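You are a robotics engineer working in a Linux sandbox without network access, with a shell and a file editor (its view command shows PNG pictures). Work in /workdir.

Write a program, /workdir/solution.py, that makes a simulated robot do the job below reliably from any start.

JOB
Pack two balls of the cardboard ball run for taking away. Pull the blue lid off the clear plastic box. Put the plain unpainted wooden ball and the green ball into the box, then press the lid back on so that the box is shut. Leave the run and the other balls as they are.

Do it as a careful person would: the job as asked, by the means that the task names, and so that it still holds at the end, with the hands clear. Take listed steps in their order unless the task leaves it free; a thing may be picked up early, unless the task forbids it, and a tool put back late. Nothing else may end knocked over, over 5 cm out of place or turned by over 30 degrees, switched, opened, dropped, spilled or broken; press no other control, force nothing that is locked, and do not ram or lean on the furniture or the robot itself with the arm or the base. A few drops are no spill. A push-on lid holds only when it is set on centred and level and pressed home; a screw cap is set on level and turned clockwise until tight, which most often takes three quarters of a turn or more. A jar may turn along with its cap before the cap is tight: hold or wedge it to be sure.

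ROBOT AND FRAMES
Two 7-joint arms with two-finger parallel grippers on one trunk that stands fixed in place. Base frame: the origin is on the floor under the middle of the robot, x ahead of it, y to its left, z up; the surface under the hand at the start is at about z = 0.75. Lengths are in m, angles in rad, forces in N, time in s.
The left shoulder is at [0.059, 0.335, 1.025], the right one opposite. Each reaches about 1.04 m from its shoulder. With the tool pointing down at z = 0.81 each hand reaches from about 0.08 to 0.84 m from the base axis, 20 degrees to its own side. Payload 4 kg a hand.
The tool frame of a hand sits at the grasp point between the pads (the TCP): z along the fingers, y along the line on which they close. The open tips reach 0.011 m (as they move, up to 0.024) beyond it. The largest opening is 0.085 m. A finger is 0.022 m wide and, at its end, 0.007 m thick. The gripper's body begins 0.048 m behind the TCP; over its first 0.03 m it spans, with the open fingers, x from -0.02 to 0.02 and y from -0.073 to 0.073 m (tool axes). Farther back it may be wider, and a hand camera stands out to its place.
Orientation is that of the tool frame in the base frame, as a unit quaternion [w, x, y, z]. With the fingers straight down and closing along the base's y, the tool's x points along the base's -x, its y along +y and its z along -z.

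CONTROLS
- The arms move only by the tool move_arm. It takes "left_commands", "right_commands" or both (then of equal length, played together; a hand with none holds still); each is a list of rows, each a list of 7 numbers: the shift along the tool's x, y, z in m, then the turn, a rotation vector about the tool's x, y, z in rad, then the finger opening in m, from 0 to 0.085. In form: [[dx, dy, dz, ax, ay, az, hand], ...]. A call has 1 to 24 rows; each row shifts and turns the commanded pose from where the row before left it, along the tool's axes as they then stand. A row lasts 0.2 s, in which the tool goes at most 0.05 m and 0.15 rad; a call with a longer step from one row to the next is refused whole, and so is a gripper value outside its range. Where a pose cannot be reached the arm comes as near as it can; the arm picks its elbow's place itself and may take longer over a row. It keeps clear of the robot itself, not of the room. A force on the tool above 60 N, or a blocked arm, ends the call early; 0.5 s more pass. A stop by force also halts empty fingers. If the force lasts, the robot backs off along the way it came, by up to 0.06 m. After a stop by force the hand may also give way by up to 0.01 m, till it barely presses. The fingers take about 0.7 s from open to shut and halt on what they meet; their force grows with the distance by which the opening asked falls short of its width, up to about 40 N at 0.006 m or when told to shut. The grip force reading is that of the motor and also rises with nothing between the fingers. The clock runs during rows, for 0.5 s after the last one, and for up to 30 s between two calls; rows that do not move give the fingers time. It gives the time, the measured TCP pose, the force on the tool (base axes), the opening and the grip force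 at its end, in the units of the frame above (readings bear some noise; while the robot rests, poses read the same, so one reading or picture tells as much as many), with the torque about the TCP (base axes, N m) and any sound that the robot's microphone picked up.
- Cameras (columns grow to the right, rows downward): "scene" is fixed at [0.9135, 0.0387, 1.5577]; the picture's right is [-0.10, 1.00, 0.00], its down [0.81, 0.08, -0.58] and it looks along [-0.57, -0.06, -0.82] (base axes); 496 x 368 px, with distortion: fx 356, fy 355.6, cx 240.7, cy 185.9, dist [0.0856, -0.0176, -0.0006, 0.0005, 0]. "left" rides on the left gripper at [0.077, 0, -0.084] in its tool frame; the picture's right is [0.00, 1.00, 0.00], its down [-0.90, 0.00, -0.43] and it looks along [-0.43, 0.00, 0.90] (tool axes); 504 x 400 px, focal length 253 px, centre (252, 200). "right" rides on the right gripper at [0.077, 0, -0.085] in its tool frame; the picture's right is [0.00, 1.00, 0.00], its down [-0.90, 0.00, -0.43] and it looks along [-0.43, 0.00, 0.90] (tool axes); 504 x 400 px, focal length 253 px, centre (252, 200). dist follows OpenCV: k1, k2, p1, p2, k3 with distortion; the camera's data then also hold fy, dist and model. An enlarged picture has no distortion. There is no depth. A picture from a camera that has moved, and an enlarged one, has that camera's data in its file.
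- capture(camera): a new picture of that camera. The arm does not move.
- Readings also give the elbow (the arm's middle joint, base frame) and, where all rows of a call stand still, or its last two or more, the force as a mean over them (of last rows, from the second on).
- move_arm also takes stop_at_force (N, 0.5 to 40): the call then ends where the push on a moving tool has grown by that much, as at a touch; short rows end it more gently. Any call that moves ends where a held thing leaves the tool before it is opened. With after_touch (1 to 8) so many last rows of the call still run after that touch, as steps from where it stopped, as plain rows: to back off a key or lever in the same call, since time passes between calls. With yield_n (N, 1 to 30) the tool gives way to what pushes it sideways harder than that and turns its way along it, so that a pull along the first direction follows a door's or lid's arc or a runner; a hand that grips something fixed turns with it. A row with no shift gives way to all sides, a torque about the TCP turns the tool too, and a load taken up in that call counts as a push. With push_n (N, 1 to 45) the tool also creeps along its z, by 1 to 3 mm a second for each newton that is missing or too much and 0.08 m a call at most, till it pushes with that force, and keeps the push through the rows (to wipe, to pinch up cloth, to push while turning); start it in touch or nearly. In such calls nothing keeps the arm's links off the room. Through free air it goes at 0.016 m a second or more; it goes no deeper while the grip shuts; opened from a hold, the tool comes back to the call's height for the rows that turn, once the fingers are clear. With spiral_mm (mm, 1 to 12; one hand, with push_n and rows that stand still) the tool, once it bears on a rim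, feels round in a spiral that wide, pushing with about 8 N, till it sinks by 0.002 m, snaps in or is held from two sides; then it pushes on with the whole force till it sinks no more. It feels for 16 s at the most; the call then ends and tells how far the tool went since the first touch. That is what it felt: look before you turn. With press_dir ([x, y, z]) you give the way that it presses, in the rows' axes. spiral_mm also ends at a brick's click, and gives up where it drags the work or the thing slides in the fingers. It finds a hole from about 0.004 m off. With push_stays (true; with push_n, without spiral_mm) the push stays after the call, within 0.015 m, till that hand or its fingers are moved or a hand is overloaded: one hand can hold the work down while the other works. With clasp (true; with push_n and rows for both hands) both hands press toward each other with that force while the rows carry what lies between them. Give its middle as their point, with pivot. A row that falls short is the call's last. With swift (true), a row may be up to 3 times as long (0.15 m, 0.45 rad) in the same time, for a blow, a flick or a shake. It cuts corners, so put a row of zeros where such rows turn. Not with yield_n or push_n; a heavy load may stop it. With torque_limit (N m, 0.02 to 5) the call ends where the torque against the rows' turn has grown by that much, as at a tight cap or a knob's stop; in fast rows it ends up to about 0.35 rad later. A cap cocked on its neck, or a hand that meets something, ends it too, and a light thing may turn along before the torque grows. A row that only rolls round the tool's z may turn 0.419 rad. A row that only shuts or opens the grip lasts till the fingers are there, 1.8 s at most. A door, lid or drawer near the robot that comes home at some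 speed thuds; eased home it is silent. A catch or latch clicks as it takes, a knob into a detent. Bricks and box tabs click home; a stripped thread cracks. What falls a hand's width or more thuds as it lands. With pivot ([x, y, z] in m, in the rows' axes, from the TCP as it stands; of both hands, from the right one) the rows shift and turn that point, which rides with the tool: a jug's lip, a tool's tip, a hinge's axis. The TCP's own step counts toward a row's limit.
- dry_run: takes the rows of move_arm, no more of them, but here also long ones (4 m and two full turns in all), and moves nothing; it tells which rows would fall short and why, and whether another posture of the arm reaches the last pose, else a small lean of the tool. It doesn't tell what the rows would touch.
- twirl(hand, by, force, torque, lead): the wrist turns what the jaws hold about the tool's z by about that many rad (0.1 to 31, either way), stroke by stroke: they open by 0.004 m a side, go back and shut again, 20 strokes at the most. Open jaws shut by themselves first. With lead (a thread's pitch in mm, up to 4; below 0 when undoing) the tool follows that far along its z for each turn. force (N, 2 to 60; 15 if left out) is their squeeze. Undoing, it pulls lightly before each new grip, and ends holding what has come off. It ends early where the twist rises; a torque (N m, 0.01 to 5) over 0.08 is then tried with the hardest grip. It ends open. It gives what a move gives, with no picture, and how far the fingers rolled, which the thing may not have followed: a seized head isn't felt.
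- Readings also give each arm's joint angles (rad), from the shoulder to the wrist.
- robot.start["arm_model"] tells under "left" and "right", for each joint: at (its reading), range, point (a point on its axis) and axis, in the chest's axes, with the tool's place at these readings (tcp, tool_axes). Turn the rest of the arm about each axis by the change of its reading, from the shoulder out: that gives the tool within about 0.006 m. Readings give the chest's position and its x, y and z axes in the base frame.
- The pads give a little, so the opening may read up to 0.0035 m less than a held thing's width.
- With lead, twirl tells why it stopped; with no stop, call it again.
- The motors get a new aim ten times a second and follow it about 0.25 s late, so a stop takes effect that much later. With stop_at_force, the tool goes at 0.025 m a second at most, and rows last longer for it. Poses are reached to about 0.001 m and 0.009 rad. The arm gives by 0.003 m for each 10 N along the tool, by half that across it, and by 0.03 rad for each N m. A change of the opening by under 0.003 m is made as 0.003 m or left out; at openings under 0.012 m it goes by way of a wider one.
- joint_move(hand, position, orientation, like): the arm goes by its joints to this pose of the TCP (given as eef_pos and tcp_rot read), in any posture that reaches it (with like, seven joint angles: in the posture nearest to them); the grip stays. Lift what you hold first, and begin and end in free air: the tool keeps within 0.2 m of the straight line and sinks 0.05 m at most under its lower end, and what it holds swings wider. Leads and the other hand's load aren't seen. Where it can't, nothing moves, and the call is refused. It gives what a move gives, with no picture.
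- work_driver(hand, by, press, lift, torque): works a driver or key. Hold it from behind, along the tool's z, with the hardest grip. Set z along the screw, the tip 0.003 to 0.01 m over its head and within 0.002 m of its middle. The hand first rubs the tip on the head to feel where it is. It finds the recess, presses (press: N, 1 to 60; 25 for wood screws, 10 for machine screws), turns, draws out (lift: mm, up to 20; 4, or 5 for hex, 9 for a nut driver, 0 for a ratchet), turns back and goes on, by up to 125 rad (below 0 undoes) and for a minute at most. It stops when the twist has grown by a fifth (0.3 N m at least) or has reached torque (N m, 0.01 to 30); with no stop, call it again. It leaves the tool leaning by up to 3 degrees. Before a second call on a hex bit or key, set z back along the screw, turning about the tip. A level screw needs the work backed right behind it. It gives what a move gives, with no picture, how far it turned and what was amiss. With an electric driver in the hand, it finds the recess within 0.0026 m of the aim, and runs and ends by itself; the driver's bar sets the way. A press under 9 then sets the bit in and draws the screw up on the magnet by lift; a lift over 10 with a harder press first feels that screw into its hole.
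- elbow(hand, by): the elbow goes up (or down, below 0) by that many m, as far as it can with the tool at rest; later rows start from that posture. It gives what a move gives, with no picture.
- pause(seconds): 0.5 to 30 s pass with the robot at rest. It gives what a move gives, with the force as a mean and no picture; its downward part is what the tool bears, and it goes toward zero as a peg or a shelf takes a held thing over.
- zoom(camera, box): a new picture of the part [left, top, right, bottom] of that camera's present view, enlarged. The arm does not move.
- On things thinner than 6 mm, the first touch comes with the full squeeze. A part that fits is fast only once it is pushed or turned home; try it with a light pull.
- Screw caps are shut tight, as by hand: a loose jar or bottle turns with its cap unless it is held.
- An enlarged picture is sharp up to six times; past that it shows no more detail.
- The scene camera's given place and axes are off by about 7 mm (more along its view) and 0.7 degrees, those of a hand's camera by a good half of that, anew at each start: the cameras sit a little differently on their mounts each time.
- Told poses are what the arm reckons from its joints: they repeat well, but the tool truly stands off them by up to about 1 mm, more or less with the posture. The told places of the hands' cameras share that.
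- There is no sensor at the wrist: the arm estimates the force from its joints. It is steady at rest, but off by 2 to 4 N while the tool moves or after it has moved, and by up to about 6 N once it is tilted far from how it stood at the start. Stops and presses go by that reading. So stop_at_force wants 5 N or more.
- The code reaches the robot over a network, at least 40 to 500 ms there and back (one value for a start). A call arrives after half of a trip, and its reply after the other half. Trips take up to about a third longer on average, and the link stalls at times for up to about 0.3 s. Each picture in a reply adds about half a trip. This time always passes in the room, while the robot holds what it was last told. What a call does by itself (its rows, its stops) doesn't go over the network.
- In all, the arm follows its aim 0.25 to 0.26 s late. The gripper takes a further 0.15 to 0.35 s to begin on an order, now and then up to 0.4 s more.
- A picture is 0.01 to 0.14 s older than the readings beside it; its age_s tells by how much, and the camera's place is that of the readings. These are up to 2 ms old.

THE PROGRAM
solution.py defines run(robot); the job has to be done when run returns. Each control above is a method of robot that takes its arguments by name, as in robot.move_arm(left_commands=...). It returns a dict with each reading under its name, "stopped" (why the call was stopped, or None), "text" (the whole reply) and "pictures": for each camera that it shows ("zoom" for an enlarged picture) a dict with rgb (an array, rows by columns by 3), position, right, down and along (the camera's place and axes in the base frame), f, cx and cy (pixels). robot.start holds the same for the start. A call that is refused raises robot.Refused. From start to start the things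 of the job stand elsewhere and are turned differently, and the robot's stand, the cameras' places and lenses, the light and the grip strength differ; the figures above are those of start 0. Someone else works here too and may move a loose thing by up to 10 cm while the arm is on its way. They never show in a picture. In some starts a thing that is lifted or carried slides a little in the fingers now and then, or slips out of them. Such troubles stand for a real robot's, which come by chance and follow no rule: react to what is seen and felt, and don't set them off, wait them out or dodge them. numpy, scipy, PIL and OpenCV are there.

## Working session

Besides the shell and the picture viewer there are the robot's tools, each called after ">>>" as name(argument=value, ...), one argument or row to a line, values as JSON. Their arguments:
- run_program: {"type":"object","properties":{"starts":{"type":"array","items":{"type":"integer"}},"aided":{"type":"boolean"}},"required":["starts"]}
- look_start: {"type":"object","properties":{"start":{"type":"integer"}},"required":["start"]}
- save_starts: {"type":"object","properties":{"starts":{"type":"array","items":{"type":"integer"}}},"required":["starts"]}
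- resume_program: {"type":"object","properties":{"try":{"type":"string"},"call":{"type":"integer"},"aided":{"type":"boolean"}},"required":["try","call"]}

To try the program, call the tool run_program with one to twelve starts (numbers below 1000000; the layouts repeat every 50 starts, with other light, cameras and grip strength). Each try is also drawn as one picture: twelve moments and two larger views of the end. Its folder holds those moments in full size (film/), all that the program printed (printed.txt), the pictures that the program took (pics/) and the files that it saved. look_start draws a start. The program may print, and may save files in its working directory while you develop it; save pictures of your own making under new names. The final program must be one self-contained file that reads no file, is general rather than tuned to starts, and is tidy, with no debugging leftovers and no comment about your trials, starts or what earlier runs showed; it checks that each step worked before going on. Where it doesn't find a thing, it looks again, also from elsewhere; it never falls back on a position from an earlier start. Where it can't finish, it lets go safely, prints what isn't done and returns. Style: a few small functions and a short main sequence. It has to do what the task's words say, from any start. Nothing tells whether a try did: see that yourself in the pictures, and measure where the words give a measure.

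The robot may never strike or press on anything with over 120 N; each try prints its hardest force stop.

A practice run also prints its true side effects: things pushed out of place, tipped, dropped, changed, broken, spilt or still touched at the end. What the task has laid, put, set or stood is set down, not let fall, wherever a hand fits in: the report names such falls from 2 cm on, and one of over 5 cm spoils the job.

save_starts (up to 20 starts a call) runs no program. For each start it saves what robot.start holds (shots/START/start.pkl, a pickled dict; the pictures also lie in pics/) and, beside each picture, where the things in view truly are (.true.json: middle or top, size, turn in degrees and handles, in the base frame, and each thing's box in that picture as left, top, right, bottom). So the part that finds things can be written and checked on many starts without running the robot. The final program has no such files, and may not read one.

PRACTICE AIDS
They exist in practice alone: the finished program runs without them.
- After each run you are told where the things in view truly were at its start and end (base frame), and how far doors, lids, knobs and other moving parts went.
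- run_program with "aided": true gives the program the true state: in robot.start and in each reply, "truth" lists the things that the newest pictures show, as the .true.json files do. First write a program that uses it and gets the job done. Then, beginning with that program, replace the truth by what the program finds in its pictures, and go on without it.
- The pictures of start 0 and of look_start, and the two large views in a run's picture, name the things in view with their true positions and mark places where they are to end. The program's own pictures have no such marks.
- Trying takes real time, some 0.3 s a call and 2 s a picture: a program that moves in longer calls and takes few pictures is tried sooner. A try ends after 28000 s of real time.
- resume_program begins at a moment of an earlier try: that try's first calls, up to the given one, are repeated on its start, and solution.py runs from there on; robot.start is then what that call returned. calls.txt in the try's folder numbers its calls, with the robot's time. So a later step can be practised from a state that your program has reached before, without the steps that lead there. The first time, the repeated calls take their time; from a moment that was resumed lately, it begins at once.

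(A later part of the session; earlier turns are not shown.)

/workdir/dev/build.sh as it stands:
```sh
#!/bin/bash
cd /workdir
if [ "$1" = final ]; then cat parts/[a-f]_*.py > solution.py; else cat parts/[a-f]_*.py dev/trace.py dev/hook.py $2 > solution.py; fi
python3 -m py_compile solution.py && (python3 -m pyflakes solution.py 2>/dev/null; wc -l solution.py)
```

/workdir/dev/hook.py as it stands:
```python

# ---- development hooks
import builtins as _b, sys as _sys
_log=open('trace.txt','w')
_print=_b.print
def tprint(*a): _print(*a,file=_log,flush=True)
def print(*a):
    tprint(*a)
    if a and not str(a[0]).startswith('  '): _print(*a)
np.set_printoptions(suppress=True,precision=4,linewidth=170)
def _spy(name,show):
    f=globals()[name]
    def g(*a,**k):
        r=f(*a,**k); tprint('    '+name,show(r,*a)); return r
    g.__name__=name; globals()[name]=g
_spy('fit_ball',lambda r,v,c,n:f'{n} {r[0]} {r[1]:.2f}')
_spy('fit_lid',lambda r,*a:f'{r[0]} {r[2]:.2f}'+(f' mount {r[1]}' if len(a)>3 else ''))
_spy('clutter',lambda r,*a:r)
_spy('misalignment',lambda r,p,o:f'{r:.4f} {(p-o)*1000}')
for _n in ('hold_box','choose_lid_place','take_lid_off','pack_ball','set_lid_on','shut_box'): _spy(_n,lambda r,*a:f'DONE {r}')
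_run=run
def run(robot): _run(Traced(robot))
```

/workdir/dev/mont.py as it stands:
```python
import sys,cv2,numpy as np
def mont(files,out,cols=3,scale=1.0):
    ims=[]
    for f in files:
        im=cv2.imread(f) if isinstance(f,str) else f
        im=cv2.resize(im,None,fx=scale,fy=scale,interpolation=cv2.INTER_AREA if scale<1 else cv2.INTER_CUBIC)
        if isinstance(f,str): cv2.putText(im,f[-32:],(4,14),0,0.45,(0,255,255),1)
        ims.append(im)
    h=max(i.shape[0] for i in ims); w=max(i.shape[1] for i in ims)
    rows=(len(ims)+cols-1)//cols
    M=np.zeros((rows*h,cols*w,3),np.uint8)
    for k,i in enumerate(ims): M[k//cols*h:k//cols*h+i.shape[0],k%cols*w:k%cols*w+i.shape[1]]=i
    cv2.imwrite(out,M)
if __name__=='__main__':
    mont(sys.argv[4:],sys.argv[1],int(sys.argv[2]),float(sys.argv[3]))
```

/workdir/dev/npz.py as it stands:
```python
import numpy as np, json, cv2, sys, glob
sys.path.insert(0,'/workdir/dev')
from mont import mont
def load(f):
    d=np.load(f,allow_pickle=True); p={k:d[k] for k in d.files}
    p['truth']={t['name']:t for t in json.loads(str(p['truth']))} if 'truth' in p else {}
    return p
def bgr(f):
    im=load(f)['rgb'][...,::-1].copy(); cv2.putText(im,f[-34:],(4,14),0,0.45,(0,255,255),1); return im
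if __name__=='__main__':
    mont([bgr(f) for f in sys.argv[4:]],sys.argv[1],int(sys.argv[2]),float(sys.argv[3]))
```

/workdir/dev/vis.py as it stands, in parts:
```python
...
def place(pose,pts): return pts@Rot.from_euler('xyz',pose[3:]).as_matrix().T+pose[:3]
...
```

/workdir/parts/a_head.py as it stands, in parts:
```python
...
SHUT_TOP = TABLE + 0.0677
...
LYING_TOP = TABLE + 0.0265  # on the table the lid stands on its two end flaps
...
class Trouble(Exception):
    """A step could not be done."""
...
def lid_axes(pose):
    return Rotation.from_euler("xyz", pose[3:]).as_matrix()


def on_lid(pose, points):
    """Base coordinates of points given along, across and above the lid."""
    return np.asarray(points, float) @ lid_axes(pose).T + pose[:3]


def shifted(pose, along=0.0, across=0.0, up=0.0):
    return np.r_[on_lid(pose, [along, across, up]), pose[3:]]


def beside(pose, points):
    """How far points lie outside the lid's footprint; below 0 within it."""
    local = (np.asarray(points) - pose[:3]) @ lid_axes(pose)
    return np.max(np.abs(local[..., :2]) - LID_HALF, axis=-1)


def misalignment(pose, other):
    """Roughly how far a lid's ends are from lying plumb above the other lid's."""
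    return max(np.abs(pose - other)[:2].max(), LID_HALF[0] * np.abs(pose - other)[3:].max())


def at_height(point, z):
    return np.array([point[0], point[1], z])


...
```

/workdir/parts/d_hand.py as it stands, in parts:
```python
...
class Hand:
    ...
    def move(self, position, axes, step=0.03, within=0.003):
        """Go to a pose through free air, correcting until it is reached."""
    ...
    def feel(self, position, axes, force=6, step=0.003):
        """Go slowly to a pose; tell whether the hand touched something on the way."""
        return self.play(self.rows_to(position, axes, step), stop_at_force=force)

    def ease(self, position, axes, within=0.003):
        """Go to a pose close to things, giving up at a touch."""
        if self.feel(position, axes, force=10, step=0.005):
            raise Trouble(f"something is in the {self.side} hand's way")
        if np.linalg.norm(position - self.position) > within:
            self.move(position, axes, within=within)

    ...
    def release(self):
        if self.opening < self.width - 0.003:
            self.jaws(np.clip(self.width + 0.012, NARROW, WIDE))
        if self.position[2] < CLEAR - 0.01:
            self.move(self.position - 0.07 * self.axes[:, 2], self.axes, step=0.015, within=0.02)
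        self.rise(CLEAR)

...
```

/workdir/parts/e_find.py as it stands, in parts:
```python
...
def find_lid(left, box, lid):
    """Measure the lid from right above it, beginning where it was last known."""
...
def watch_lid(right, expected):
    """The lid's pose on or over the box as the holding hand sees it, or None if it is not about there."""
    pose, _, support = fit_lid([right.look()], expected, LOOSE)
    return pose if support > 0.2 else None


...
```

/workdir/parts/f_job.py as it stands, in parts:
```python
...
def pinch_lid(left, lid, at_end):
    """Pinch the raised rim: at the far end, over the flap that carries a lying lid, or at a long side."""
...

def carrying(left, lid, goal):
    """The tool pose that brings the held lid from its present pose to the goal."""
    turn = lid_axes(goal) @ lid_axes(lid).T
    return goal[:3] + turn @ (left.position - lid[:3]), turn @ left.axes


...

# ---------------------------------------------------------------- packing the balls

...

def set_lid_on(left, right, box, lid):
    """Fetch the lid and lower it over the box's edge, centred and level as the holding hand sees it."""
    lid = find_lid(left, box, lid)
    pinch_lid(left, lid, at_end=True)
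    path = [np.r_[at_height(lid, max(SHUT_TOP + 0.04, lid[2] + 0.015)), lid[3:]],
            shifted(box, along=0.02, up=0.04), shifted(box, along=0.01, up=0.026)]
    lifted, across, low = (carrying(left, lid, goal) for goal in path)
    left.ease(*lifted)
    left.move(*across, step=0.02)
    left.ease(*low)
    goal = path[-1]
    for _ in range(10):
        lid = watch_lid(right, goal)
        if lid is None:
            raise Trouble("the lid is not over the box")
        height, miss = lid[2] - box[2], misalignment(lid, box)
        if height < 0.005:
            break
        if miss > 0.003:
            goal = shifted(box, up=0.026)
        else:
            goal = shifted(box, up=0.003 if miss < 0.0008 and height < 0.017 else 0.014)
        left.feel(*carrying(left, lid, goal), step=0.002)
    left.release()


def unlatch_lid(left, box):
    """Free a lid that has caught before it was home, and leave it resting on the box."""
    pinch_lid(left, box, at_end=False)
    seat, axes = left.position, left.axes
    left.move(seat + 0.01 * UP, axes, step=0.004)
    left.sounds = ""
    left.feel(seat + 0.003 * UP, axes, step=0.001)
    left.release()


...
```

View /workdir/view/a.png

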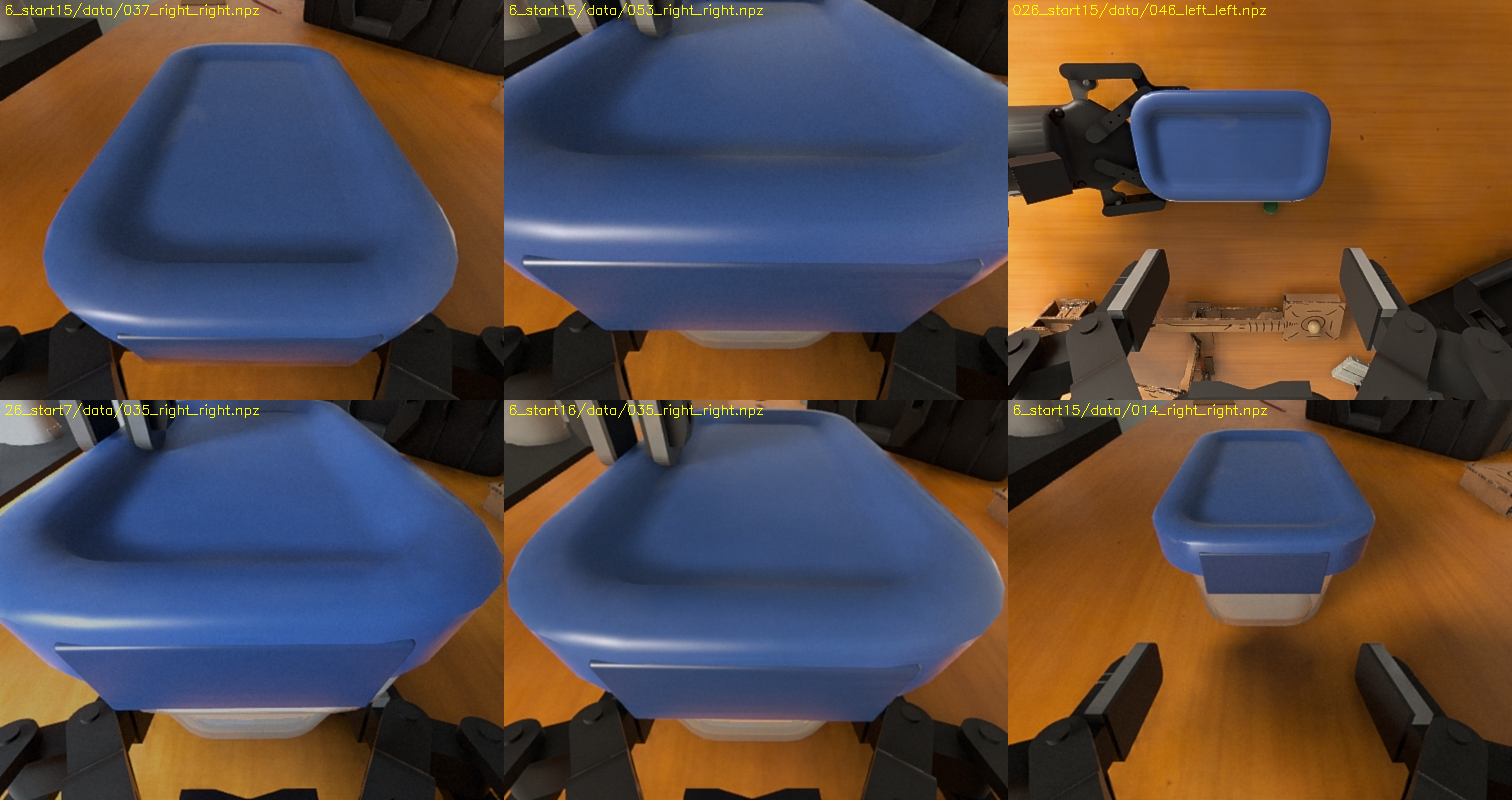

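```bash
cd /workdir; sed -n 8,24p runs/026_start12/trace.txt | cut -c1-170; for d in runs/023_* runs/026_*; do echo $d $(grep -m1 -o "mount.*" $d/trace.txt) "|" $(grep -A3 -m1 "heard: pop" $d/trace.txt | grep fit_lid | awk '{print $NF}'); done; python3 - <<'E'
import numpy as np,glob
for d in sorted(glob.glob('runs/02[36]_*')):
    f=sorted(glob.glob(d+'/data/*right_right.npz'))[0]
    z=np.load(f); print(d[5:],float(z['f']),float(z['cx']),float(z['cy']),z['rgb'].shape, np.round(z['position'],4), np.round(z['along'],3))
E
```

```text
  #7 PIC right right
  #8 t=12.7 r [0.4536, -0.2405, 0.8996] F=[-2, 1, -3] w=0.0853   
  #9 t=15.8 r [0.4534, -0.2406, 0.8423] F=[-2, 0, -2] w=0.0853 {'stop_at_force': 10}  
  #11 PIC right right
    fit_lid [ 0.4514 -0.0994  0.8177  0.      0.      1.5719] 0.72 mount [-0.0012  0.0008 -0.0032  0.0061 -0.0003  0.0001]
  #12 t=20.8 r [0.4516, -0.2162, 0.7766] F=[-2, 2, -2] w=0.0853 {'stop_at_force': 10}  
  #14 PIC right right
    fit_lid [ 0.4515 -0.0995  0.8177 -0.      0.      1.5715] 0.70
    misalignment 0.0001 [ 0.0425 -0.0599 -0.     -0.      0.     -0.423 ]
  #15 t=23.1 r [0.4516, -0.2072, 0.772] F=[-2, 0, -2] w=0.0853   
  #16 t=24.4 r [0.4519, -0.1989, 0.7719] F=[-2, 1, -4] w=0.0853 {'stop_at_force': 10} row 4 (right hand): the force on the tool changed by as much as was asked; the  
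hold_box: something is in the right hand's way
  #17 t=26.1 r [0.4519, -0.2649, 0.7953] F=[-2, 2, -4] w=0.0853   
  #18 t=28.0 r [0.4517, -0.2649, 0.9002] F=[-3, 2, -4] w=0.0853   
  #20 PIC right right
    fit_lid [ 0.4514 -0.0991  0.8178 -0.0019  0.0077  1.5713] 0.78
    fit_lid [ 0.4514 -0.099   0.8172 -0.      0.      1.571 ] 0.79
runs/023_start0 mount [-0.0002 0.0013 -0.0008 0.0055 0.001 -0. ] | 0.42
runs/023_start1 mount [ 0.0015 0.0034 -0.0056 0.0079 0.0017 -0.0001] | 0.43
runs/023_start3 mount [-0.0001 -0.0022 -0.0031 0.0063 -0.0001 -0.0002] | 0.46
runs/023_start4 mount [ 0.0052 0.0035 -0. -0.0018 -0.0009 0.0001] | 0.33
runs/023_start5 mount [-0.001 0.001 0.0074 0.0029 0.0013 0.0001] | 0.21
runs/023_start6 mount [-0.0039 -0.0017 0.0004 0.0008 -0.0023 0.0002] | 0.40
runs/026_start10 mount [ 0.0017 -0.0037 0.001 0.0044 0.0002 -0. ] | 0.42
runs/026_start12 mount [-0.0012 0.0008 -0.0032 0.0061 -0.0003 0.0001] | 0.41
runs/026_start15 mount [ 0.0007 0.0025 0.0121 -0.0002 -0.0005 -0. ] | 0.07
runs/026_start16 mount [ 0.0003 0.0019 0.0042 0.0032 0.0082 -0. ] | 0.41
runs/026_start18 mount [-0.0012 -0.0002 -0.0021 0.0006 -0.0005 -0. ] |
runs/026_start19 mount [-0.0022 0.0006 0.0024 0.0014 0.0045 -0.0003] | 0.35
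runs/026_start7 mount [ 0.0026 0.0023 0.0043 -0.0004 0.0009 0. ] | 0.19
runs/026_start9 mount [ 0.0014 -0.0004 0.0014 0. 0.0006 -0.0002] | 0.38
023_start0 252.8 252.0 200.0 (400, 504, 3) [ 0.3536 -0.2206  1.1845] [ 0.43   0.001 -0.903]
023_start1 252.8 252.0 200.0 (400, 504, 3) [ 0.3528 -0.2196  1.1849] [ 0.429 -0.001 -0.903]
023_start3 252.8 252.0 200.0 (400, 504, 3) [ 0.3537 -0.2193  1.1848] [ 0.427 -0.003 -0.904]
023_start4 252.8 252.0 200.0 (400, 504, 3) [ 0.353  -0.2192  1.1841] [ 0.434 -0.    -0.901]
023_start5 252.8 252.0 200.0 (400, 504, 3) [ 0.3535 -0.2199  1.1847] [ 0.429 -0.002 -0.904]
023_start6 252.8 252.0 200.0 (400, 504, 3) [ 0.3538 -0.2202  1.1841] [ 0.433 -0.003 -0.902]
026_start10 252.8 252.0 200.0 (400, 504, 3) [ 0.354  -0.2196  1.185 ] [ 0.425 -0.003 -0.905]
026_start12 252.8 252.0 200.0 (400, 504, 3) [ 0.3539 -0.2192  1.1847] [ 0.428 -0.005 -0.904]
026_start15 252.8 252.0 200.0 (400, 504, 3) [ 0.3528 -0.2205  1.1847] [ 0.429  0.002 -0.903]
026_start16 252.8 252.0 200.0 (400, 504, 3) [ 0.3531 -0.2201  1.185 ] [ 0.427 -0.001 -0.904]
026_start18 252.8 252.0 200.0 (400, 504, 3) [ 0.3532 -0.221   1.1844] [ 0.43   0.003 -0.903]
026_start19 252.8 252.0 200.0 (400, 504, 3) [ 0.3533 -0.2195  1.1843] [ 0.43   0.001 -0.903]
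026_start7 252.8 252.0 200.0 (400, 504, 3) [ 0.354  -0.2203  1.1846] [ 0.426 -0.002 -0.905]
026_start9 252.8 252.0 200.0 (400, 504, 3) [ 0.354  -0.2196  1.1845] [ 0.427 -0.002 -0.904]
```

View /workdir/runs/026_start15/film/04_101s.png

```text
The path /workdir/runs/026_start15/film/04_101s.png does not exist. Please provide a valid path.
```

```bash
cd /workdir; grep -B6 "lost what" runs/026_start18/trace.txt | grep -v "fit_lid\|PIC" | cut -c1-140; echo; grep -B5 "lost what" runs/017_start8/trace.txt | grep -v "fit_lid\|PIC" | cut -c1-140; for d in runs/023_* runs/026_*; do echo $d $(grep "w=0.01[89].*'stop_at_force': 6" $d/trace.txt | sed 's/.*\(0\.[0-9]*\)\] F=.* w=\([0-9.]*\).*/\1 \2/'); done
```

```text
  #33 t=50.0 l [0.4073, -0.0952, 0.8484] F=[2, -2, 2] w=0.0276   
  #34 t=50.8 l [0.4071, -0.0964, 0.8513] F=[2, -1, 1] w=0.0276   
  #35 t=52.6 l [0.4062, -0.0968, 0.8369] F=[0, -1, 6] w=0.0276 {'stop_at_force': 6}  
  #36 t=53.9 l [0.4072, -0.0969, 0.8376] F=[1, -1, 6] w=0.0119   
  #37 t=55.9 l [0.4061, -0.0961, 0.8623] F=[0, 0, 0] w=0.0119   ['heard: pop']
  #38 t=57.0 l [0.4073, -0.0972, 0.865] F=[0, 0, 1] w=0.0000  row 1 (left hand): the held thing left the tool; the commanded pose is now the
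take_lid_off: the left hand lost what it held
--
  #111 t=160.8 l [0.326, 0.0191, 0.8999] F=[2, -1, 2] w=0.0280   
  #112 t=165.2 l [0.3258, 0.0189, 0.8087] F=[1, -1, 2] w=0.0280 {'stop_at_force': 10}  
  #113 t=166.8 l [0.3267, 0.0182, 0.7958] F=[2, 0, 7] w=0.0280 {'stop_at_force': 6}  
  #114 t=168.2 l [0.3271, 0.0177, 0.7967] F=[4, -1, 8] w=0.0119   
  #115 t=170.0 l [0.3271, 0.0187, 0.8264] F=[2, 1, -1] w=0.0000 {'stop_at_force': 10} row 7 (left hand): the held thing left the tool; the c
shut_box: the left hand lost what it held

  #100 t=156.8 l [0.3265, -0.0305, 0.8065] F=[1, -1, 0] w=0.0281 {'stop_at_force': 10}  
  #101 t=157.7 l [0.3266, -0.0306, 0.8092] F=[2, 0, -1] w=0.0281   
  #102 t=159.8 l [0.3259, -0.0296, 0.7963] F=[1, 1, 2] w=0.0281 {'stop_at_force': 6} row 6 (left hand): the force on the tool changed by as 
  #103 t=161.2 l [0.3261, -0.03, 0.797] F=[2, 0, 0] w=0.0120   
  #104 t=163.1 l [0.3256, -0.0295, 0.8266] F=[1, -1, 0] w=0.0000 {'stop_at_force': 10} row 7 (left hand): the held thing left the tool; the 
shut_box: the left hand lost what it held
--
  #112 t=174.9 l [0.3266, -0.0323, 0.807] F=[3, -2, 1] w=0.0281 {'stop_at_force': 10}  
  #113 t=175.7 l [0.3258, -0.0316, 0.8083] F=[1, -3, -1] w=0.0281   
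  #114 t=177.9 l [0.3265, -0.0317, 0.7962] F=[1, 0, 0] w=0.0281 {'stop_at_force': 6} row 6 (left hand): the force on the tool changed by as 
  #115 t=179.3 l [0.326, -0.0316, 0.7969] F=[2, -1, 2] w=0.0120   
  #116 t=181.7 l [0.3261, -0.0318, 0.8397] F=[1, 0, -2] w=0.0000 {'stop_at_force': 10} row 10 (left hand): the held thing left the tool; the
shut_box: the left hand lost what it held
runs/023_start0 0.7821 0.0187 0.7783 0.0187
runs/023_start1 0.7828 0.0187 0.7788 0.0187
runs/023_start3 0.7827 0.0189 0.7781 0.0189
runs/023_start4 0.7817 0.0188 0.7777 0.0188
runs/023_start5 0.784 0.0189 0.7786 0.0189
runs/023_start6 0.7824 0.0187 0.7781 0.0187
runs/026_start10 0.7822 0.0188 0.778 0.0188
runs/026_start12 0.7825 0.0187 0.7786 0.0187
runs/026_start15
runs/026_start16 0.7818 0.0188 0.7781 0.0188
runs/026_start18 0.779 0.0189 0.7771 0.0189
runs/026_start19 0.7837 0.0188 0.7781 0.0188
runs/026_start7 0.7826 0.0187 0.7784 0.0187
runs/026_start9 0.7822 0.0187 0.7787 0.0187
```

```bash
cd /workdir; python3 - <<'E'
p='parts/f_job.py'
s=open(p).read()
a=s.index("def carrying(")
b=s.index("# ---------------------------------------------------------------- packing the balls")
s=s[:a]+'''def carrying(left, lid):
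    """For the lid as it is held now: a function from a pose of the lid to that of the tool."""
    arm, axes = (left.position - lid[:3]) @ lid_axes(lid), lid_axes(lid).T @ left.axes
    return lambda goal: (on_lid(goal, arm), lid_axes(goal) @ axes)


def steer_lid(left, right, carry, goal, within):
    """Bring the held lid to a pose over the box, correcting by what the holding hand sees."""
    for _ in range(5):
        left.feel(*carry(goal), step=0.003)
        lid = watch_lid(right, goal)
        if lid is None:
            raise Trouble("the lid is not where the hand took it")
        carry = carrying(left, lid)
        if misalignment(lid, goal) < within:
            break
    return carry


def shown(box):
    """The lid just clear of the box and far enough from the holding hand's camera to fit its view."""
    return shifted(box, along=0.03, up=0.029)


def lies_aside(lid, box):
    return lid[2] < LYING_TOP + 0.008 and beside(box, lid[:3]) > 0.03


def take_lid_off(left, right, box, place):
    """Pull the lid straight up and lay it on the table."""
    lid = find_lid(left, box, box)
    if lies_aside(lid, box):
        return lid
    pinch_lid(left, lid, at_end=misalignment(lid, box) > 0.005)
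    carry = carrying(left, lid)
    left.move(*carry(np.r_[at_height(lid, shown(box)[2]), lid[3:]]), step=0.004, within=0.005)
    carry = steer_lid(left, right, carry, shown(box), within=0.006)
    left.move(*carry(np.r_[at_height(place, SHUT_TOP + 0.035), place[3:]]), step=0.025, within=0.006)
    left.ease(*carry(shifted(place, up=0.012)))
    left.feel(*carry(shifted(place, up=-0.006)))
    left.release()
    lid = find_lid(left, box, place)
    if not lies_aside(lid, box):
        raise Trouble("the lid does not lie on the table")
    return lid


'''+s[b:]
a=s.index("def set_lid_on(")
b=s.index("def unlatch_lid(")
s=s[:a]+'''def set_lid_on(left, right, box, lid):
    """Fetch the lid and lower it over the box's edge, centred and level as the holding hand sees it."""
    lid = find_lid(left, box, lid)
    pinch_lid(left, lid, at_end=True)
    carry = carrying(left, lid)
    left.ease(*carry(np.r_[at_height(lid, max(SHUT_TOP + 0.04, lid[2] + 0.015)), lid[3:]]))
    left.move(*carry(shifted(shown(box), up=0.011)), step=0.025)
    carry = steer_lid(left, right, carry, shown(box), within=0.003)
    left.ease(*carry(shifted(box, up=0.029)), within=0.001)
    carry = steer_lid(left, right, carry, shifted(box, up=0.014), within=0.0008)
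    left.feel(*carry(shifted(box, up=0.003)), step=0.002)
    left.release()


'''+s[b:]
open(p,'w').write(s)
p='parts/d_hand.py'
s=open(p).read()
s=s.replace('''        """Go to a pose close to things, giving up at a touch."""
        if self.feel(position, axes, force=10, step=0.005):
''','''        """Go to a pose close to things, giving up where a touch is felt twice."""
        if all(self.feel(position, axes, force=10, step=0.005) for _ in range(2)):
''')
open(p,'w').write(s)
E
dev/build.sh dev
```

```text
791 solution.py
```

>>> run_program(
  starts=[15,7,20,21],
  aided=false,
)

```text
start 15: the program ran to its end; ended at 260 s after 153 calls; force stops 0; side effects: none; picture: runs/027_start15/film.png
truly, at the start (base frame, m): stock box middle [0.5, -0.1, 0.78], turned -90.0 degrees; wooden ball middle [0.774, 0.008, 0.778], turned -90.0 degrees; green ball middle [0.582, -0.061, 0.759], turned 86.0 degrees; lid middle [0.5, -0.1, 0.809], turned -90.0 degrees; craft stick middle [0.545, -0.5, 0.751], turned -78.0 degrees; left arrow key middle [0.711, 0.253, 0.854], slid to -0.0 (shut 0.0, open 0.002); space key middle [0.675, 0.305, 0.854], slid to -0.0 (shut 0.0, open 0.002); up arrow key middle [0.723, 0.236, 0.854], slid to -0.0 (shut 0.0, open 0.002); down arrow key middle [0.734, 0.219, 0.854], slid to -0.0 (shut 0.0, open 0.002); right arrow key middle [0.746, 0.202, 0.854], slid to -0.0 (shut 0.0, open 0.002); alt key middle [0.639, 0.356, 0.854], slid to -0.0 (shut 0.0, open 0.002); carrying handle middle [0.677, 0.242, 0.793], turned to 0.0 degrees (shut 0.0, open 90.0); comma key middle [0.721, 0.278, 0.854], slid to -0.0 (shut 0.0, open 0.002); M key middle [0.711, 0.292, 0.854], slid to -0.0 (shut 0.0, open 0.002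); full stop key middle [0.73, 0.265, 0.854], slid to -0.0 (shut 0.0, open 0.002); N key middle [0.702, 0.306, 0.854], slid to -0.0 (shut 0.0, open 0.002)
truly, at the end (base frame, m): stock box middle [0.5, -0.1, 0.78], turned -90.0 degrees; wooden ball middle [0.774, 0.008, 0.778], turned -90.0 degrees; green ball middle [0.582, -0.061, 0.759], turned 86.0 degrees; lid middle [0.5, -0.077, 0.814], turned -90.0 degrees; craft stick middle [0.545, -0.5, 0.751], turned -78.0 degrees; right arrow key middle [0.746, 0.202, 0.854], slid to -0.0 (shut 0.0, open 0.002); down arrow key middle [0.734, 0.219, 0.854], slid to -0.0 (shut 0.0, open 0.002); up arrow key middle [0.723, 0.236, 0.854], slid to -0.0 (shut 0.0, open 0.002); left arrow key middle [0.711, 0.253, 0.854], slid to -0.0 (shut 0.0, open 0.002); carrying handle middle [0.677, 0.242, 0.793], turned to 0.0 degrees (shut 0.0, open 90.0); cardboard ball run middle [0.857, -0.219, 0.855], turned -90.0 degrees; right shift key middle [0.758, 0.225, 0.854], slid to -0.0 (shut 0.0, open 0.002); slash key middle [0.74, 0.251, 0.854], slid to -0.0 (shut 0.0, open 0.002); space key middle [0.675, 0.305, 0.854], slid to -0.0 (shut 0.0, open 0.002); full stop key middle [0.73, 0.265, 0.854], slid to -0.0 (shut 0.0, open 0.002); comma key middle [0.721, 0.278, 0.854], slid to -0.0 (shut 0.0, open 0.002)
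truly, parts that move: left arrow key slides from 0 (shut) to 2 (open) mm: -0 at the start, -0 to -0 on the way, -0 at the end; space key slides from 0 (shut) to 2 (open) mm: -0 at the start, -0 to -0 on the way, -0 at the end; up arrow key slides from 0 (shut) to 2 (open) mm: -0 at the start, -0 to -0 on the way, -0 at the end; down arrow key slides from 0 (shut) to 2 (open) mm: -0 at the start, -0 to -0 on the way, -0 at the end; right arrow key slides from 0 (shut) to 2 (open) mm: -0 at the start, -0 to -0 on the way, -0 at the end; alt key slides from 0 (shut) to 2 (open) mm: -0 at the start, -0 to -0 on the way, -0 at the end; carrying handle turns from 0 (shut) to 90 (open) degrees: 0 at the start, 0 to 0 on the way, 0 at the end; comma key slides from 0 (shut) to 2 (open) mm: -0 at the start, -0 to -0 on the way, -0 at the end
take_lid_off: the lid is not where the hand took it
take_lid_off: the left hand did not get hold of the lid's rim
take_lid_off: the lid is not where the hand took it
take_lid_off: the lid is not where the hand took it
take_lid_off: the lid is not where the hand took it
take_lid_off: the lid is not where the hand took it
take_lid_off: the lid is not where the hand took it
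take_lid_off: the lid is not where the hand took it
Stopped: take_lid_off failed 8 times. Not done: pull the lid off, put the wooden ball in, put the green ball in, press the lid on.

start 7: the program ran to its end; ended at 385 s after 285 calls; force stops 0; side effects: none; picture: runs/027_start7/film.png
truly, at the start (base frame, m): stock box middle [0.45, -0.1, 0.78], turned -90.0 degrees; wooden ball middle [0.724, 0.007, 0.778], turned -90.0 degrees; green ball middle [0.479, 0.054, 0.759], turned -106.0 degrees; lid middle [0.45, -0.1, 0.809], turned -90.0 degrees; left arrow key middle [0.661, 0.253, 0.854], slid to -0.0 (shut 0.0, open 0.002); space key middle [0.625, 0.304, 0.854], slid to -0.0 (shut 0.0, open 0.002); up arrow key middle [0.673, 0.236, 0.854], slid to -0.0 (shut 0.0, open 0.002); down arrow key middle [0.685, 0.219, 0.854], slid to -0.0 (shut 0.0, open 0.002); right arrow key middle [0.696, 0.202, 0.854], slid to -0.0 (shut 0.0, open 0.002); alt key middle [0.589, 0.356, 0.854], slid to -0.0 (shut 0.0, open 0.002); M key middle [0.661, 0.292, 0.854], slid to -0.0 (shut 0.0, open 0.002); comma key middle [0.671, 0.278, 0.854], slid to -0.0 (shut 0.0, open 0.002); N key middle [0.652, 0.306, 0.854], slid to -0.0 (shut 0.0, open 0.002); full stop key middle [0.68, 0.265, 0.854], slid to -0.0 (shut 0.0, open 0.002); B key middle [0.642, 0.319, 0.854], slid to -0.0 (shut 0.0, open 0.002); fn key middle [0.577, 0.373, 0.854], slid to -0.0 (shut 0.0, open 0.002)
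truly, at the end (base frame, m): stock box middle [0.452, -0.099, 0.78], turned -89.0 degrees; wooden ball middle [0.454, -0.071, 0.763], turned -83.0 degrees; green ball middle [0.452, -0.111, 0.763], turned -80.0 degrees; lid middle [0.446, 0.011, 0.798], turned -85.0 degrees; right arrow key middle [0.696, 0.202, 0.854], slid to -0.0 (shut 0.0, open 0.002); down arrow key middle [0.685, 0.219, 0.854], slid to -0.0 (shut 0.0, open 0.002); up arrow key middle [0.673, 0.236, 0.854], slid to -0.0 (shut 0.0, open 0.002); left arrow key middle [0.661, 0.253, 0.854], slid to -0.0 (shut 0.0, open 0.002); cardboard ball run middle [0.808, -0.22, 0.855], turned -90.0 degrees; carrying handle middle [0.627, 0.242, 0.793], turned to 0.0 degrees (shut 0.0, open 90.0); right shift key middle [0.708, 0.225, 0.854], slid to -0.0 (shut 0.0, open 0.002); slash key middle [0.69, 0.251, 0.854], slid to -0.0 (shut 0.0, open 0.002); space key middle [0.625, 0.304, 0.854], slid to -0.0 (shut 0.0, open 0.002); full stop key middle [0.68, 0.265, 0.854], slid to -0.0 (shut 0.0, open 0.002); comma key middle [0.671, 0.278, 0.854], slid to -0.0 (shut 0.0, open 0.002); M key middle [0.661, 0.292, 0.854], slid to -0.0 (shut 0.0, open 0.002)
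truly, parts that move: left arrow key slides from 0 (shut) to 2 (open) mm: -0 at the start, -0 to -0 on the way, -0 at the end; space key slides from 0 (shut) to 2 (open) mm: -0 at the start, -0 to -0 on the way, -0 at the end; up arrow key slides from 0 (shut) to 2 (open) mm: -0 at the start, -0 to -0 on the way, -0 at the end; down arrow key slides from 0 (shut) to 2 (open) mm: -0 at the start, -0 to -0 on the way, -0 at the end; right arrow key slides from 0 (shut) to 2 (open) mm: -0 at the start, -0 to -0 on the way, -0 at the end; alt key slides from 0 (shut) to 2 (open) mm: -0 at the start, -0 to -0 on the way, -0 at the end; M key slides from 0 (shut) to 2 (open) mm: -0 at the start, -0 to -0 on the way, -0 at the end; comma key slides from 0 (shut) to 2 (open) mm: -0 at the start, -0 to -0 on the way, -0 at the end
shut_box: the lid is not where the hand took it
shut_box: the left hand did not get hold of the lid's rim
shut_box: the lid is not where the hand took it
shut_box: the left hand did not get hold of the lid's rim
shut_box: the lid is not where the hand took it
shut_box: the lid is not where the hand took it
shut_box: the lid is not where the hand took it
shut_box: the lid is not where the hand took it
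Stopped: shut_box failed 8 times. Not done: press the lid on.

start 20: the program ran to its end; ended at 367 s after 263 calls; force stops 0; side effects: none; picture: runs/027_start20/film.png
truly, at the start (base frame, m): stock box middle [0.45, -0.05, 0.78], turned -90.0 degrees; wooden ball middle [0.724, 0.057, 0.778], turned -90.0 degrees; green ball middle [0.568, 0.048, 0.759], turned 89.0 degrees; lid middle [0.45, -0.05, 0.809], turned -90.0 degrees; craft stick middle [0.495, -0.45, 0.751], turned -78.0 degrees; space key middle [0.625, 0.354, 0.854], slid to -0.0 (shut 0.0, open 0.002); left arrow key middle [0.661, 0.303, 0.854], slid to -0.0 (shut 0.0, open 0.002); up arrow key middle [0.673, 0.286, 0.854], slid to -0.0 (shut 0.0, open 0.002); alt key middle [0.589, 0.406, 0.854], slid to -0.0 (shut 0.0, open 0.002); down arrow key middle [0.685, 0.269, 0.854], slid to -0.0 (shut 0.0, open 0.002); fn key middle [0.577, 0.423, 0.854], slid to -0.0 (shut 0.0, open 0.002); M key middle [0.661, 0.342, 0.854], slid to -0.0 (shut 0.0, open 0.002); right arrow key middle [0.696, 0.252, 0.854], slid to -0.0 (shut 0.0, open 0.002); ctrl key middle [0.565, 0.44, 0.854], slid to -0.0 (shut 0.0, open 0.002); comma key middle [0.671, 0.328, 0.854], slid to -0.0 (shut 0.0, open 0.002); full stop key middle [0.68, 0.315, 0.854], slid to -0.0 (shut 0.0, open 0.002)
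truly, at the end (base frame, m): stock box middle [0.45, -0.049, 0.78], turned -90.0 degrees; wooden ball middle [0.724, 0.057, 0.778], turned -90.0 degrees; green ball middle [0.568, 0.048, 0.759], turned 89.0 degrees; lid middle [0.314, -0.007, 0.758], turned -99.0 degrees; craft stick middle [0.495, -0.45, 0.751], turned -78.0 degrees; space key middle [0.625, 0.354, 0.854], slid to -0.0 (shut 0.0, open 0.002); left shift key middle [0.588, 0.446, 0.854], slid to -0.0 (shut 0.0, open 0.002); caps key middle [0.605, 0.462, 0.854], slid to -0.0 (shut 0.0, open 0.002); carrying handle middle [0.627, 0.292, 0.793], turned to 0.0 degrees (shut 0.0, open 90.0); up arrow key middle [0.673, 0.286, 0.854], slid to -0.0 (shut 0.0, open 0.002); comma key middle [0.671, 0.328, 0.854], slid to -0.0 (shut 0.0, open 0.002); cardboard ball run middle [0.807, -0.169, 0.855], turned -90.0 degrees; full stop key middle [0.68, 0.315, 0.854], slid to -0.0 (shut 0.0, open 0.002); slash key middle [0.69, 0.301, 0.854], slid to -0.0 (shut 0.0, open 0.002); L key middle [0.694, 0.334, 0.854], slid to -0.0 (shut 0.0, open 0.002); semicolon key middle [0.704, 0.321, 0.854], slid to -0.0 (shut 0.0, open 0.002)
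truly, parts that move: space key slides from 0 (shut) to 2 (open) mm: -0 at the start, -0 to -0 on the way, -0 at the end; left arrow key slides from 0 (shut) to 2 (open) mm: -0 at the start, -0 to -0 on the way, -0 at the end; up arrow key slides from 0 (shut) to 2 (open) mm: -0 at the start, -0 to -0 on the way, -0 at the end; alt key slides from 0 (shut) to 2 (open) mm: -0 at the start, -0 to -0 on the way, -0 at the end; down arrow key slides from 0 (shut) to 2 (open) mm: -0 at the start, -0 to -0 on the way, -0 at the end; fn key slides from 0 (shut) to 2 (open) mm: -0 at the start, -0 to -0 on the way, -0 at the end; M key slides from 0 (shut) to 2 (open) mm: -0 at the start, -0 to -0 on the way, -0 at the end; right arrow key slides from 0 (shut) to 2 (open) mm: -0 at the start, -0 to -0 on the way, -0 at the end
take_lid_off: the left hand lost what it held
pack_ball: the wooden ball is nowhere to be seen
pack_ball: the wooden ball is nowhere to be seen
pack_ball: the wooden ball is nowhere to be seen
pack_ball: the wooden ball is nowhere to be seen
pack_ball: the wooden ball is nowhere to be seen
pack_ball: the wooden ball is nowhere to be seen
pack_ball: the wooden ball is nowhere to be seen
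pack_ball: the wooden ball is nowhere to be seen
Stopped: pack_ball failed 8 times. Not done: put the wooden ball in, put the green ball in, press the lid on.

start 21: the program ran to its end; ended at 188 s after 130 calls; force stops 0; side effects: none; picture: runs/027_start21/film.png
truly, at the start (base frame, m): stock box middle [0.5, -0.1, 0.78], turned -90.0 degrees; wooden ball middle [0.774, 0.007, 0.778], turned -90.0 degrees; green ball middle [0.691, -0.043, 0.759], turned 29.0 degrees; lid middle [0.5, -0.1, 0.809], turned -90.0 degrees; space key middle [0.675, 0.304, 0.854], slid to -0.0 (shut 0.0, open 0.002); fn key middle [0.627, 0.373, 0.854], slid to -0.0 (shut 0.0, open 0.002); left arrow key middle [0.711, 0.253, 0.854], slid to -0.0 (shut 0.0, open 0.002); ctrl key middle [0.615, 0.39, 0.854], slid to -0.0 (shut 0.0, open 0.002); up arrow key middle [0.723, 0.236, 0.854], slid to -0.0 (shut 0.0, open 0.002); B key middle [0.692, 0.319, 0.854], slid to -0.0 (shut 0.0, open 0.002); N key middle [0.702, 0.306, 0.854], slid to -0.0 (shut 0.0, open 0.002); down arrow key middle [0.735, 0.219, 0.854], slid to -0.0 (shut 0.0, open 0.002); M key middle [0.711, 0.292, 0.854], slid to -0.0 (shut 0.0, open 0.002); comma key middle [0.721, 0.278, 0.854], slid to -0.0 (shut 0.0, open 0.002); carrying handle middle [0.677, 0.242, 0.793], turned to 0.0 degrees (shut 0.0, open 90.0); right arrow key middle [0.746, 0.202, 0.854], slid to -0.0 (shut 0.0, open 0.002)
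truly, at the end (base frame, m): stock box middle [0.5, -0.099, 0.78], turned -90.0 degrees; wooden ball middle [0.501, -0.071, 0.763], turned -103.0 degrees; green ball middle [0.502, -0.111, 0.763], turned 51.0 degrees; lid middle [0.5, -0.099, 0.809], turned -90.0 degrees; craft stick middle [0.545, -0.5, 0.751], turned -78.0 degrees; cardboard ball run middle [0.857, -0.22, 0.855], turned -90.0 degrees; blue ball middle [0.608, -0.595, 0.769], turned 90.0 degrees; right arrow key middle [0.746, 0.202, 0.854], slid to -0.0 (shut 0.0, open 0.002); ball dish middle [0.595, -0.6, 0.768], turned -90.0 degrees; yellow ball middle [0.582, -0.606, 0.769], turned -90.0 degrees; down arrow key middle [0.735, 0.219, 0.854], slid to -0.0 (shut 0.0, open 0.002); red ball middle [0.6, -0.613, 0.769], turned 90.0 degrees; up arrow key middle [0.723, 0.236, 0.854], slid to -0.0 (shut 0.0, open 0.002); carrying handle middle [0.677, 0.242, 0.793], turned to 0.0 degrees (shut 0.0, open 90.0); right shift key middle [0.758, 0.225, 0.854], slid to -0.0 (shut 0.0, open 0.002); slash key middle [0.74, 0.251, 0.854], slid to -0.0 (shut 0.0, open 0.002)
truly, parts that move: space key slides from 0 (shut) to 2 (open) mm: -0 at the start, -0 to -0 on the way, -0 at the end; fn key slides from 0 (shut) to 2 (open) mm: -0 at the start, -0 to -0 on the way, -0 at the end; left arrow key slides from 0 (shut) to 2 (open) mm: -0 at the start, -0 to -0 on the way, -0 at the end; ctrl key slides from 0 (shut) to 2 (open) mm: -0 at the start, -0 to -0 on the way, -0 at the end; up arrow key slides from 0 (shut) to 2 (open) mm: -0 at the start, -0 to -0 on the way, -0 at the end; B key slides from 0 (shut) to 2 (open) mm: -0 at the start, -0 to -0 on the way, -0 at the end; N key slides from 0 (shut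) to 2 (open) mm: -0 at the start, -0 to -0 on the way, -0 at the end; down arrow key slides from 0 (shut) to 2 (open) mm: -0 at the start, -0 to -0 on the way, -0 at the end
Both balls are in the box and it is shut.
```

```bash
cd /workdir; grep -B3 -m2 "not where" runs/027_start15/trace.txt | cut -c1-150; grep -B3 -m1 "not where" runs/027_start7/trace.txt | cut -c1-150; grep -A4 "pop" runs/027_start7/trace.txt runs/027_start21/trace.txt| cut -c1-170;  grep -B8 -A24 -m1 "lost what" runs/027_start20/trace.txt | cut -c1-150
```

```text
  #34 t=64.5 l [0.4578, -0.0665, 0.8676] F=[-1, 0, -1] w=0.0122 {'stop_at_force': 6}  
  #36 PIC right right
    fit_lid [ 0.5004 -0.069   0.8466 -0.0049 -0.0221  1.5686] 0.15
take_lid_off: the lid is not where the hand took it
--
  #63 t=111.9 l [0.5008, 0.0095, 0.8639] F=[1, 2, -1] w=0.0122 {'stop_at_force': 6}  
  #65 PIC right right
    fit_lid [ 0.4964 -0.0817  0.8817  0.0814 -0.5249  1.7704] 0.05
take_lid_off: the lid is not where the hand took it
  #104 t=159.9 l [0.451, 0.0095, 0.8674] F=[2, 0, 0] w=0.0119 {'stop_at_force': 6}  
  #106 PIC right right
    fit_lid [ 0.4539 -0.0699  0.8484  0.0039 -0.0268  1.6107] 0.19
shut_box: the lid is not where the hand took it
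runs/027_start7/trace.txt:  #34 t=54.2 l [0.4075, -0.0966, 0.8668] F=[3, -1, -2] w=0.0119   ['heard: pop']
runs/027_start7/trace.txt-  #35 t=56.8 l [0.4094, -0.0666, 0.8666] F=[2, 0, -1] w=0.0119 {'stop_at_force': 6}  
runs/027_start7/trace.txt-  #37 PIC right right
runs/027_start7/trace.txt-    fit_lid [ 0.4534 -0.0692  0.846  -0.0005 -0.0162  1.5878] 0.23
runs/027_start7/trace.txt-    misalignment 0.0012 [  1.1438  -0.1269  -0.5263  -0.8835 -14.4997  -3.2115]
--
runs/027_start21/trace.txt:  #34 t=53.0 l [0.457, -0.0977, 0.8669] F=[0, -1, -2] w=0.0119   ['heard: pop']
runs/027_start21/trace.txt-  #35 t=55.9 l [0.458, -0.0652, 0.865] F=[-1, 0, 1] w=0.0119 {'stop_at_force': 6}  
runs/027_start21/trace.txt-  #37 PIC right right
runs/027_start21/trace.txt-    fit_lid [ 0.5021 -0.0675  0.8448 -0.0183 -0.0124  1.57  ] 0.28
runs/027_start21/trace.txt-    misalignment 0.0016 [  1.2917   1.611   -1.4713 -10.9773 -10.5332  -6.4225]
  #34 t=59.6 l [0.4059, -0.0469, 0.8371] F=[1, -1, 5] w=0.0276 {'stop_at_force': 6}  
  #35 t=61.0 l [0.4062, -0.0467, 0.8381] F=[1, 0, 6] w=0.0120   
  #36 t=63.4 l [0.4065, -0.0466, 0.8627] F=[0, 0, -1] w=0.0120   ['heard: pop']
  #37 t=66.4 l [0.4068, -0.0158, 0.8669] F=[1, -1, 0] w=0.0120 {'stop_at_force': 6}  
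  #39 PIC right right
    fit_lid [ 0.4511 -0.019   0.8464  0.0034 -0.0216  1.5388] 0.24
    misalignment 0.0018 [  0.9971   0.3182   0.2393  -1.0751 -16.6251 -20.6835]
  #40 t=69.8 l [0.3185, -0.008, 0.8713] F=[1, -2, -2] w=0.0000  row 5 (left hand): the held thing left the tool; the commanded pose is now the  
take_lid_off: the left hand lost what it held
  #41 t=71.7 l [0.3186, -0.0072, 0.9417] F=[0, -2, -1] w=0.0000   
  #42 t=75.3 l [0.4741, -0.0291, 0.9471] F=[1, -1, -1] w=0.0000   
  #44 PIC left left
  #45 t=79.1 l [0.6201, 0.0502, 1.0098] F=[0, 0, 1] w=0.0000   
  #47 PIC left left
  #48 t=83.0 l [0.4788, -0.0193, 1.0106] F=[2, -1, 1] w=0.0000   
  #50 PIC left left
  #51 t=87.7 l [0.4789, 0.2805, 1.0097] F=[1, -2, 0] w=0.0000   
  #53 PIC left left
  #54 t=92.1 l [0.3509, 0.0512, 1.0094] F=[2, -1, -1] w=0.0000   
  #56 PIC left left
    fit_lid [ 0.3148 -0.0072  0.7764  0.1723  0.006   1.4123] 0.91
    fit_lid [ 0.3148 -0.0072  0.7764  0.1713  0.0065  1.4122] 0.91
  #57 t=95.7 l [0.343, 0.0079, 0.9055] F=[2, -3, -1] w=0.0000   
  #59 PIC left left
    fit_lid [ 0.3155 -0.0077  0.7765  0.1982  0.0055  1.4122] 0.81
    fit_lid [ 0.3155 -0.0077  0.7765  0.1981  0.0055  1.4122] 0.81
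    take_lid_off DONE [ 0.3155 -0.0077  0.7765  0.1982  0.0055  1.4122]
  #61 PIC left left
  #62 t=102.5 l [0.6193, 0.0508, 1.0105] F=[0, -2, 0] w=0.0000   
  #64 PIC left left
  #65 PIC left zoom
    fit_ball wooden ball [ 0.8619 -0.1309  0.7702] 0.58
  #66 t=107.0 l [0.479, -0.0195, 1.0104] F=[0, -2, 1] w=0.0000   
```

```bash
cd /workdir; python3 dev/npz.py view/a.png 3 1 runs/027_start15/data/036_right_right.npz runs/027_start7/data/106_right_right.npz runs/027_start21/data/037_right_right.npz runs/027_start20/data/059_left_left.npz runs/027_start20/data/064_left_left.npz runs/027_start20/data/065_left_zoom.npz; grep "fit_ball" runs/027_start20/trace.txt | sort | uniq -c | sort -rn | head -20; grep mount runs/027_start20/trace.txt
```

```text
      1     fit_ball wooden ball [0.8226 0.0555 0.7046] 0.60
      1     fit_ball wooden ball [0.8224 0.057  0.7056] 0.75
      1     fit_ball wooden ball [0.8212 0.0556 0.706 ] 0.64
      1     fit_ball wooden ball [0.821  0.0566 0.7051] 0.71
      1     fit_ball wooden ball [0.8207 0.0569 0.7062] 0.77
      1     fit_ball wooden ball [0.8207 0.0565 0.7053] 0.69
      1     fit_ball wooden ball [0.8201 0.0559 0.7056] 0.70
      1     fit_ball wooden ball [0.7582 0.0572 0.7064] 0.74
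      1     fit_ball wooden ball [0.7491 0.0123 0.7186] 0.55
      1     fit_ball wooden ball [0.742  0.0389 0.7526] 0.54
      1     fit_ball wooden ball [0.7415 0.0396 0.7534] 0.53
      1     fit_ball wooden ball [0.7407 0.0378 0.7522] 0.54
      1     fit_ball wooden ball [0.7406 0.0402 0.7545] 0.53
      1     fit_ball wooden ball [0.7405 0.0229 0.7329] 0.55
      1     fit_ball wooden ball [0.7399 0.0261 0.7372] 0.55
      1     fit_ball wooden ball [0.7398 0.0266 0.7384] 0.55
      1     fit_ball wooden ball [0.7391 0.0276 0.739 ] 0.55
      1     fit_ball wooden ball [0.7387 0.0278 0.7399] 0.54
      1     fit_ball wooden ball [0.734  0.0348 0.7484] 0.55
      1     fit_ball wooden ball [0.7255 0.0503 0.7705] 0.52
    fit_lid [ 0.4505 -0.0491  0.8177  0.     -0.      1.5659] 0.72 mount [-0.0023  0.0042  0.0022 -0.0031 -0.001   0.0001]
    fit_lid [ 0.4484 -0.0503  0.8177 -0.      0.      1.5621] 0.77 mount [-0.0001  0.0053 -0.0023 -0.0019  0.0003  0.    ]
```

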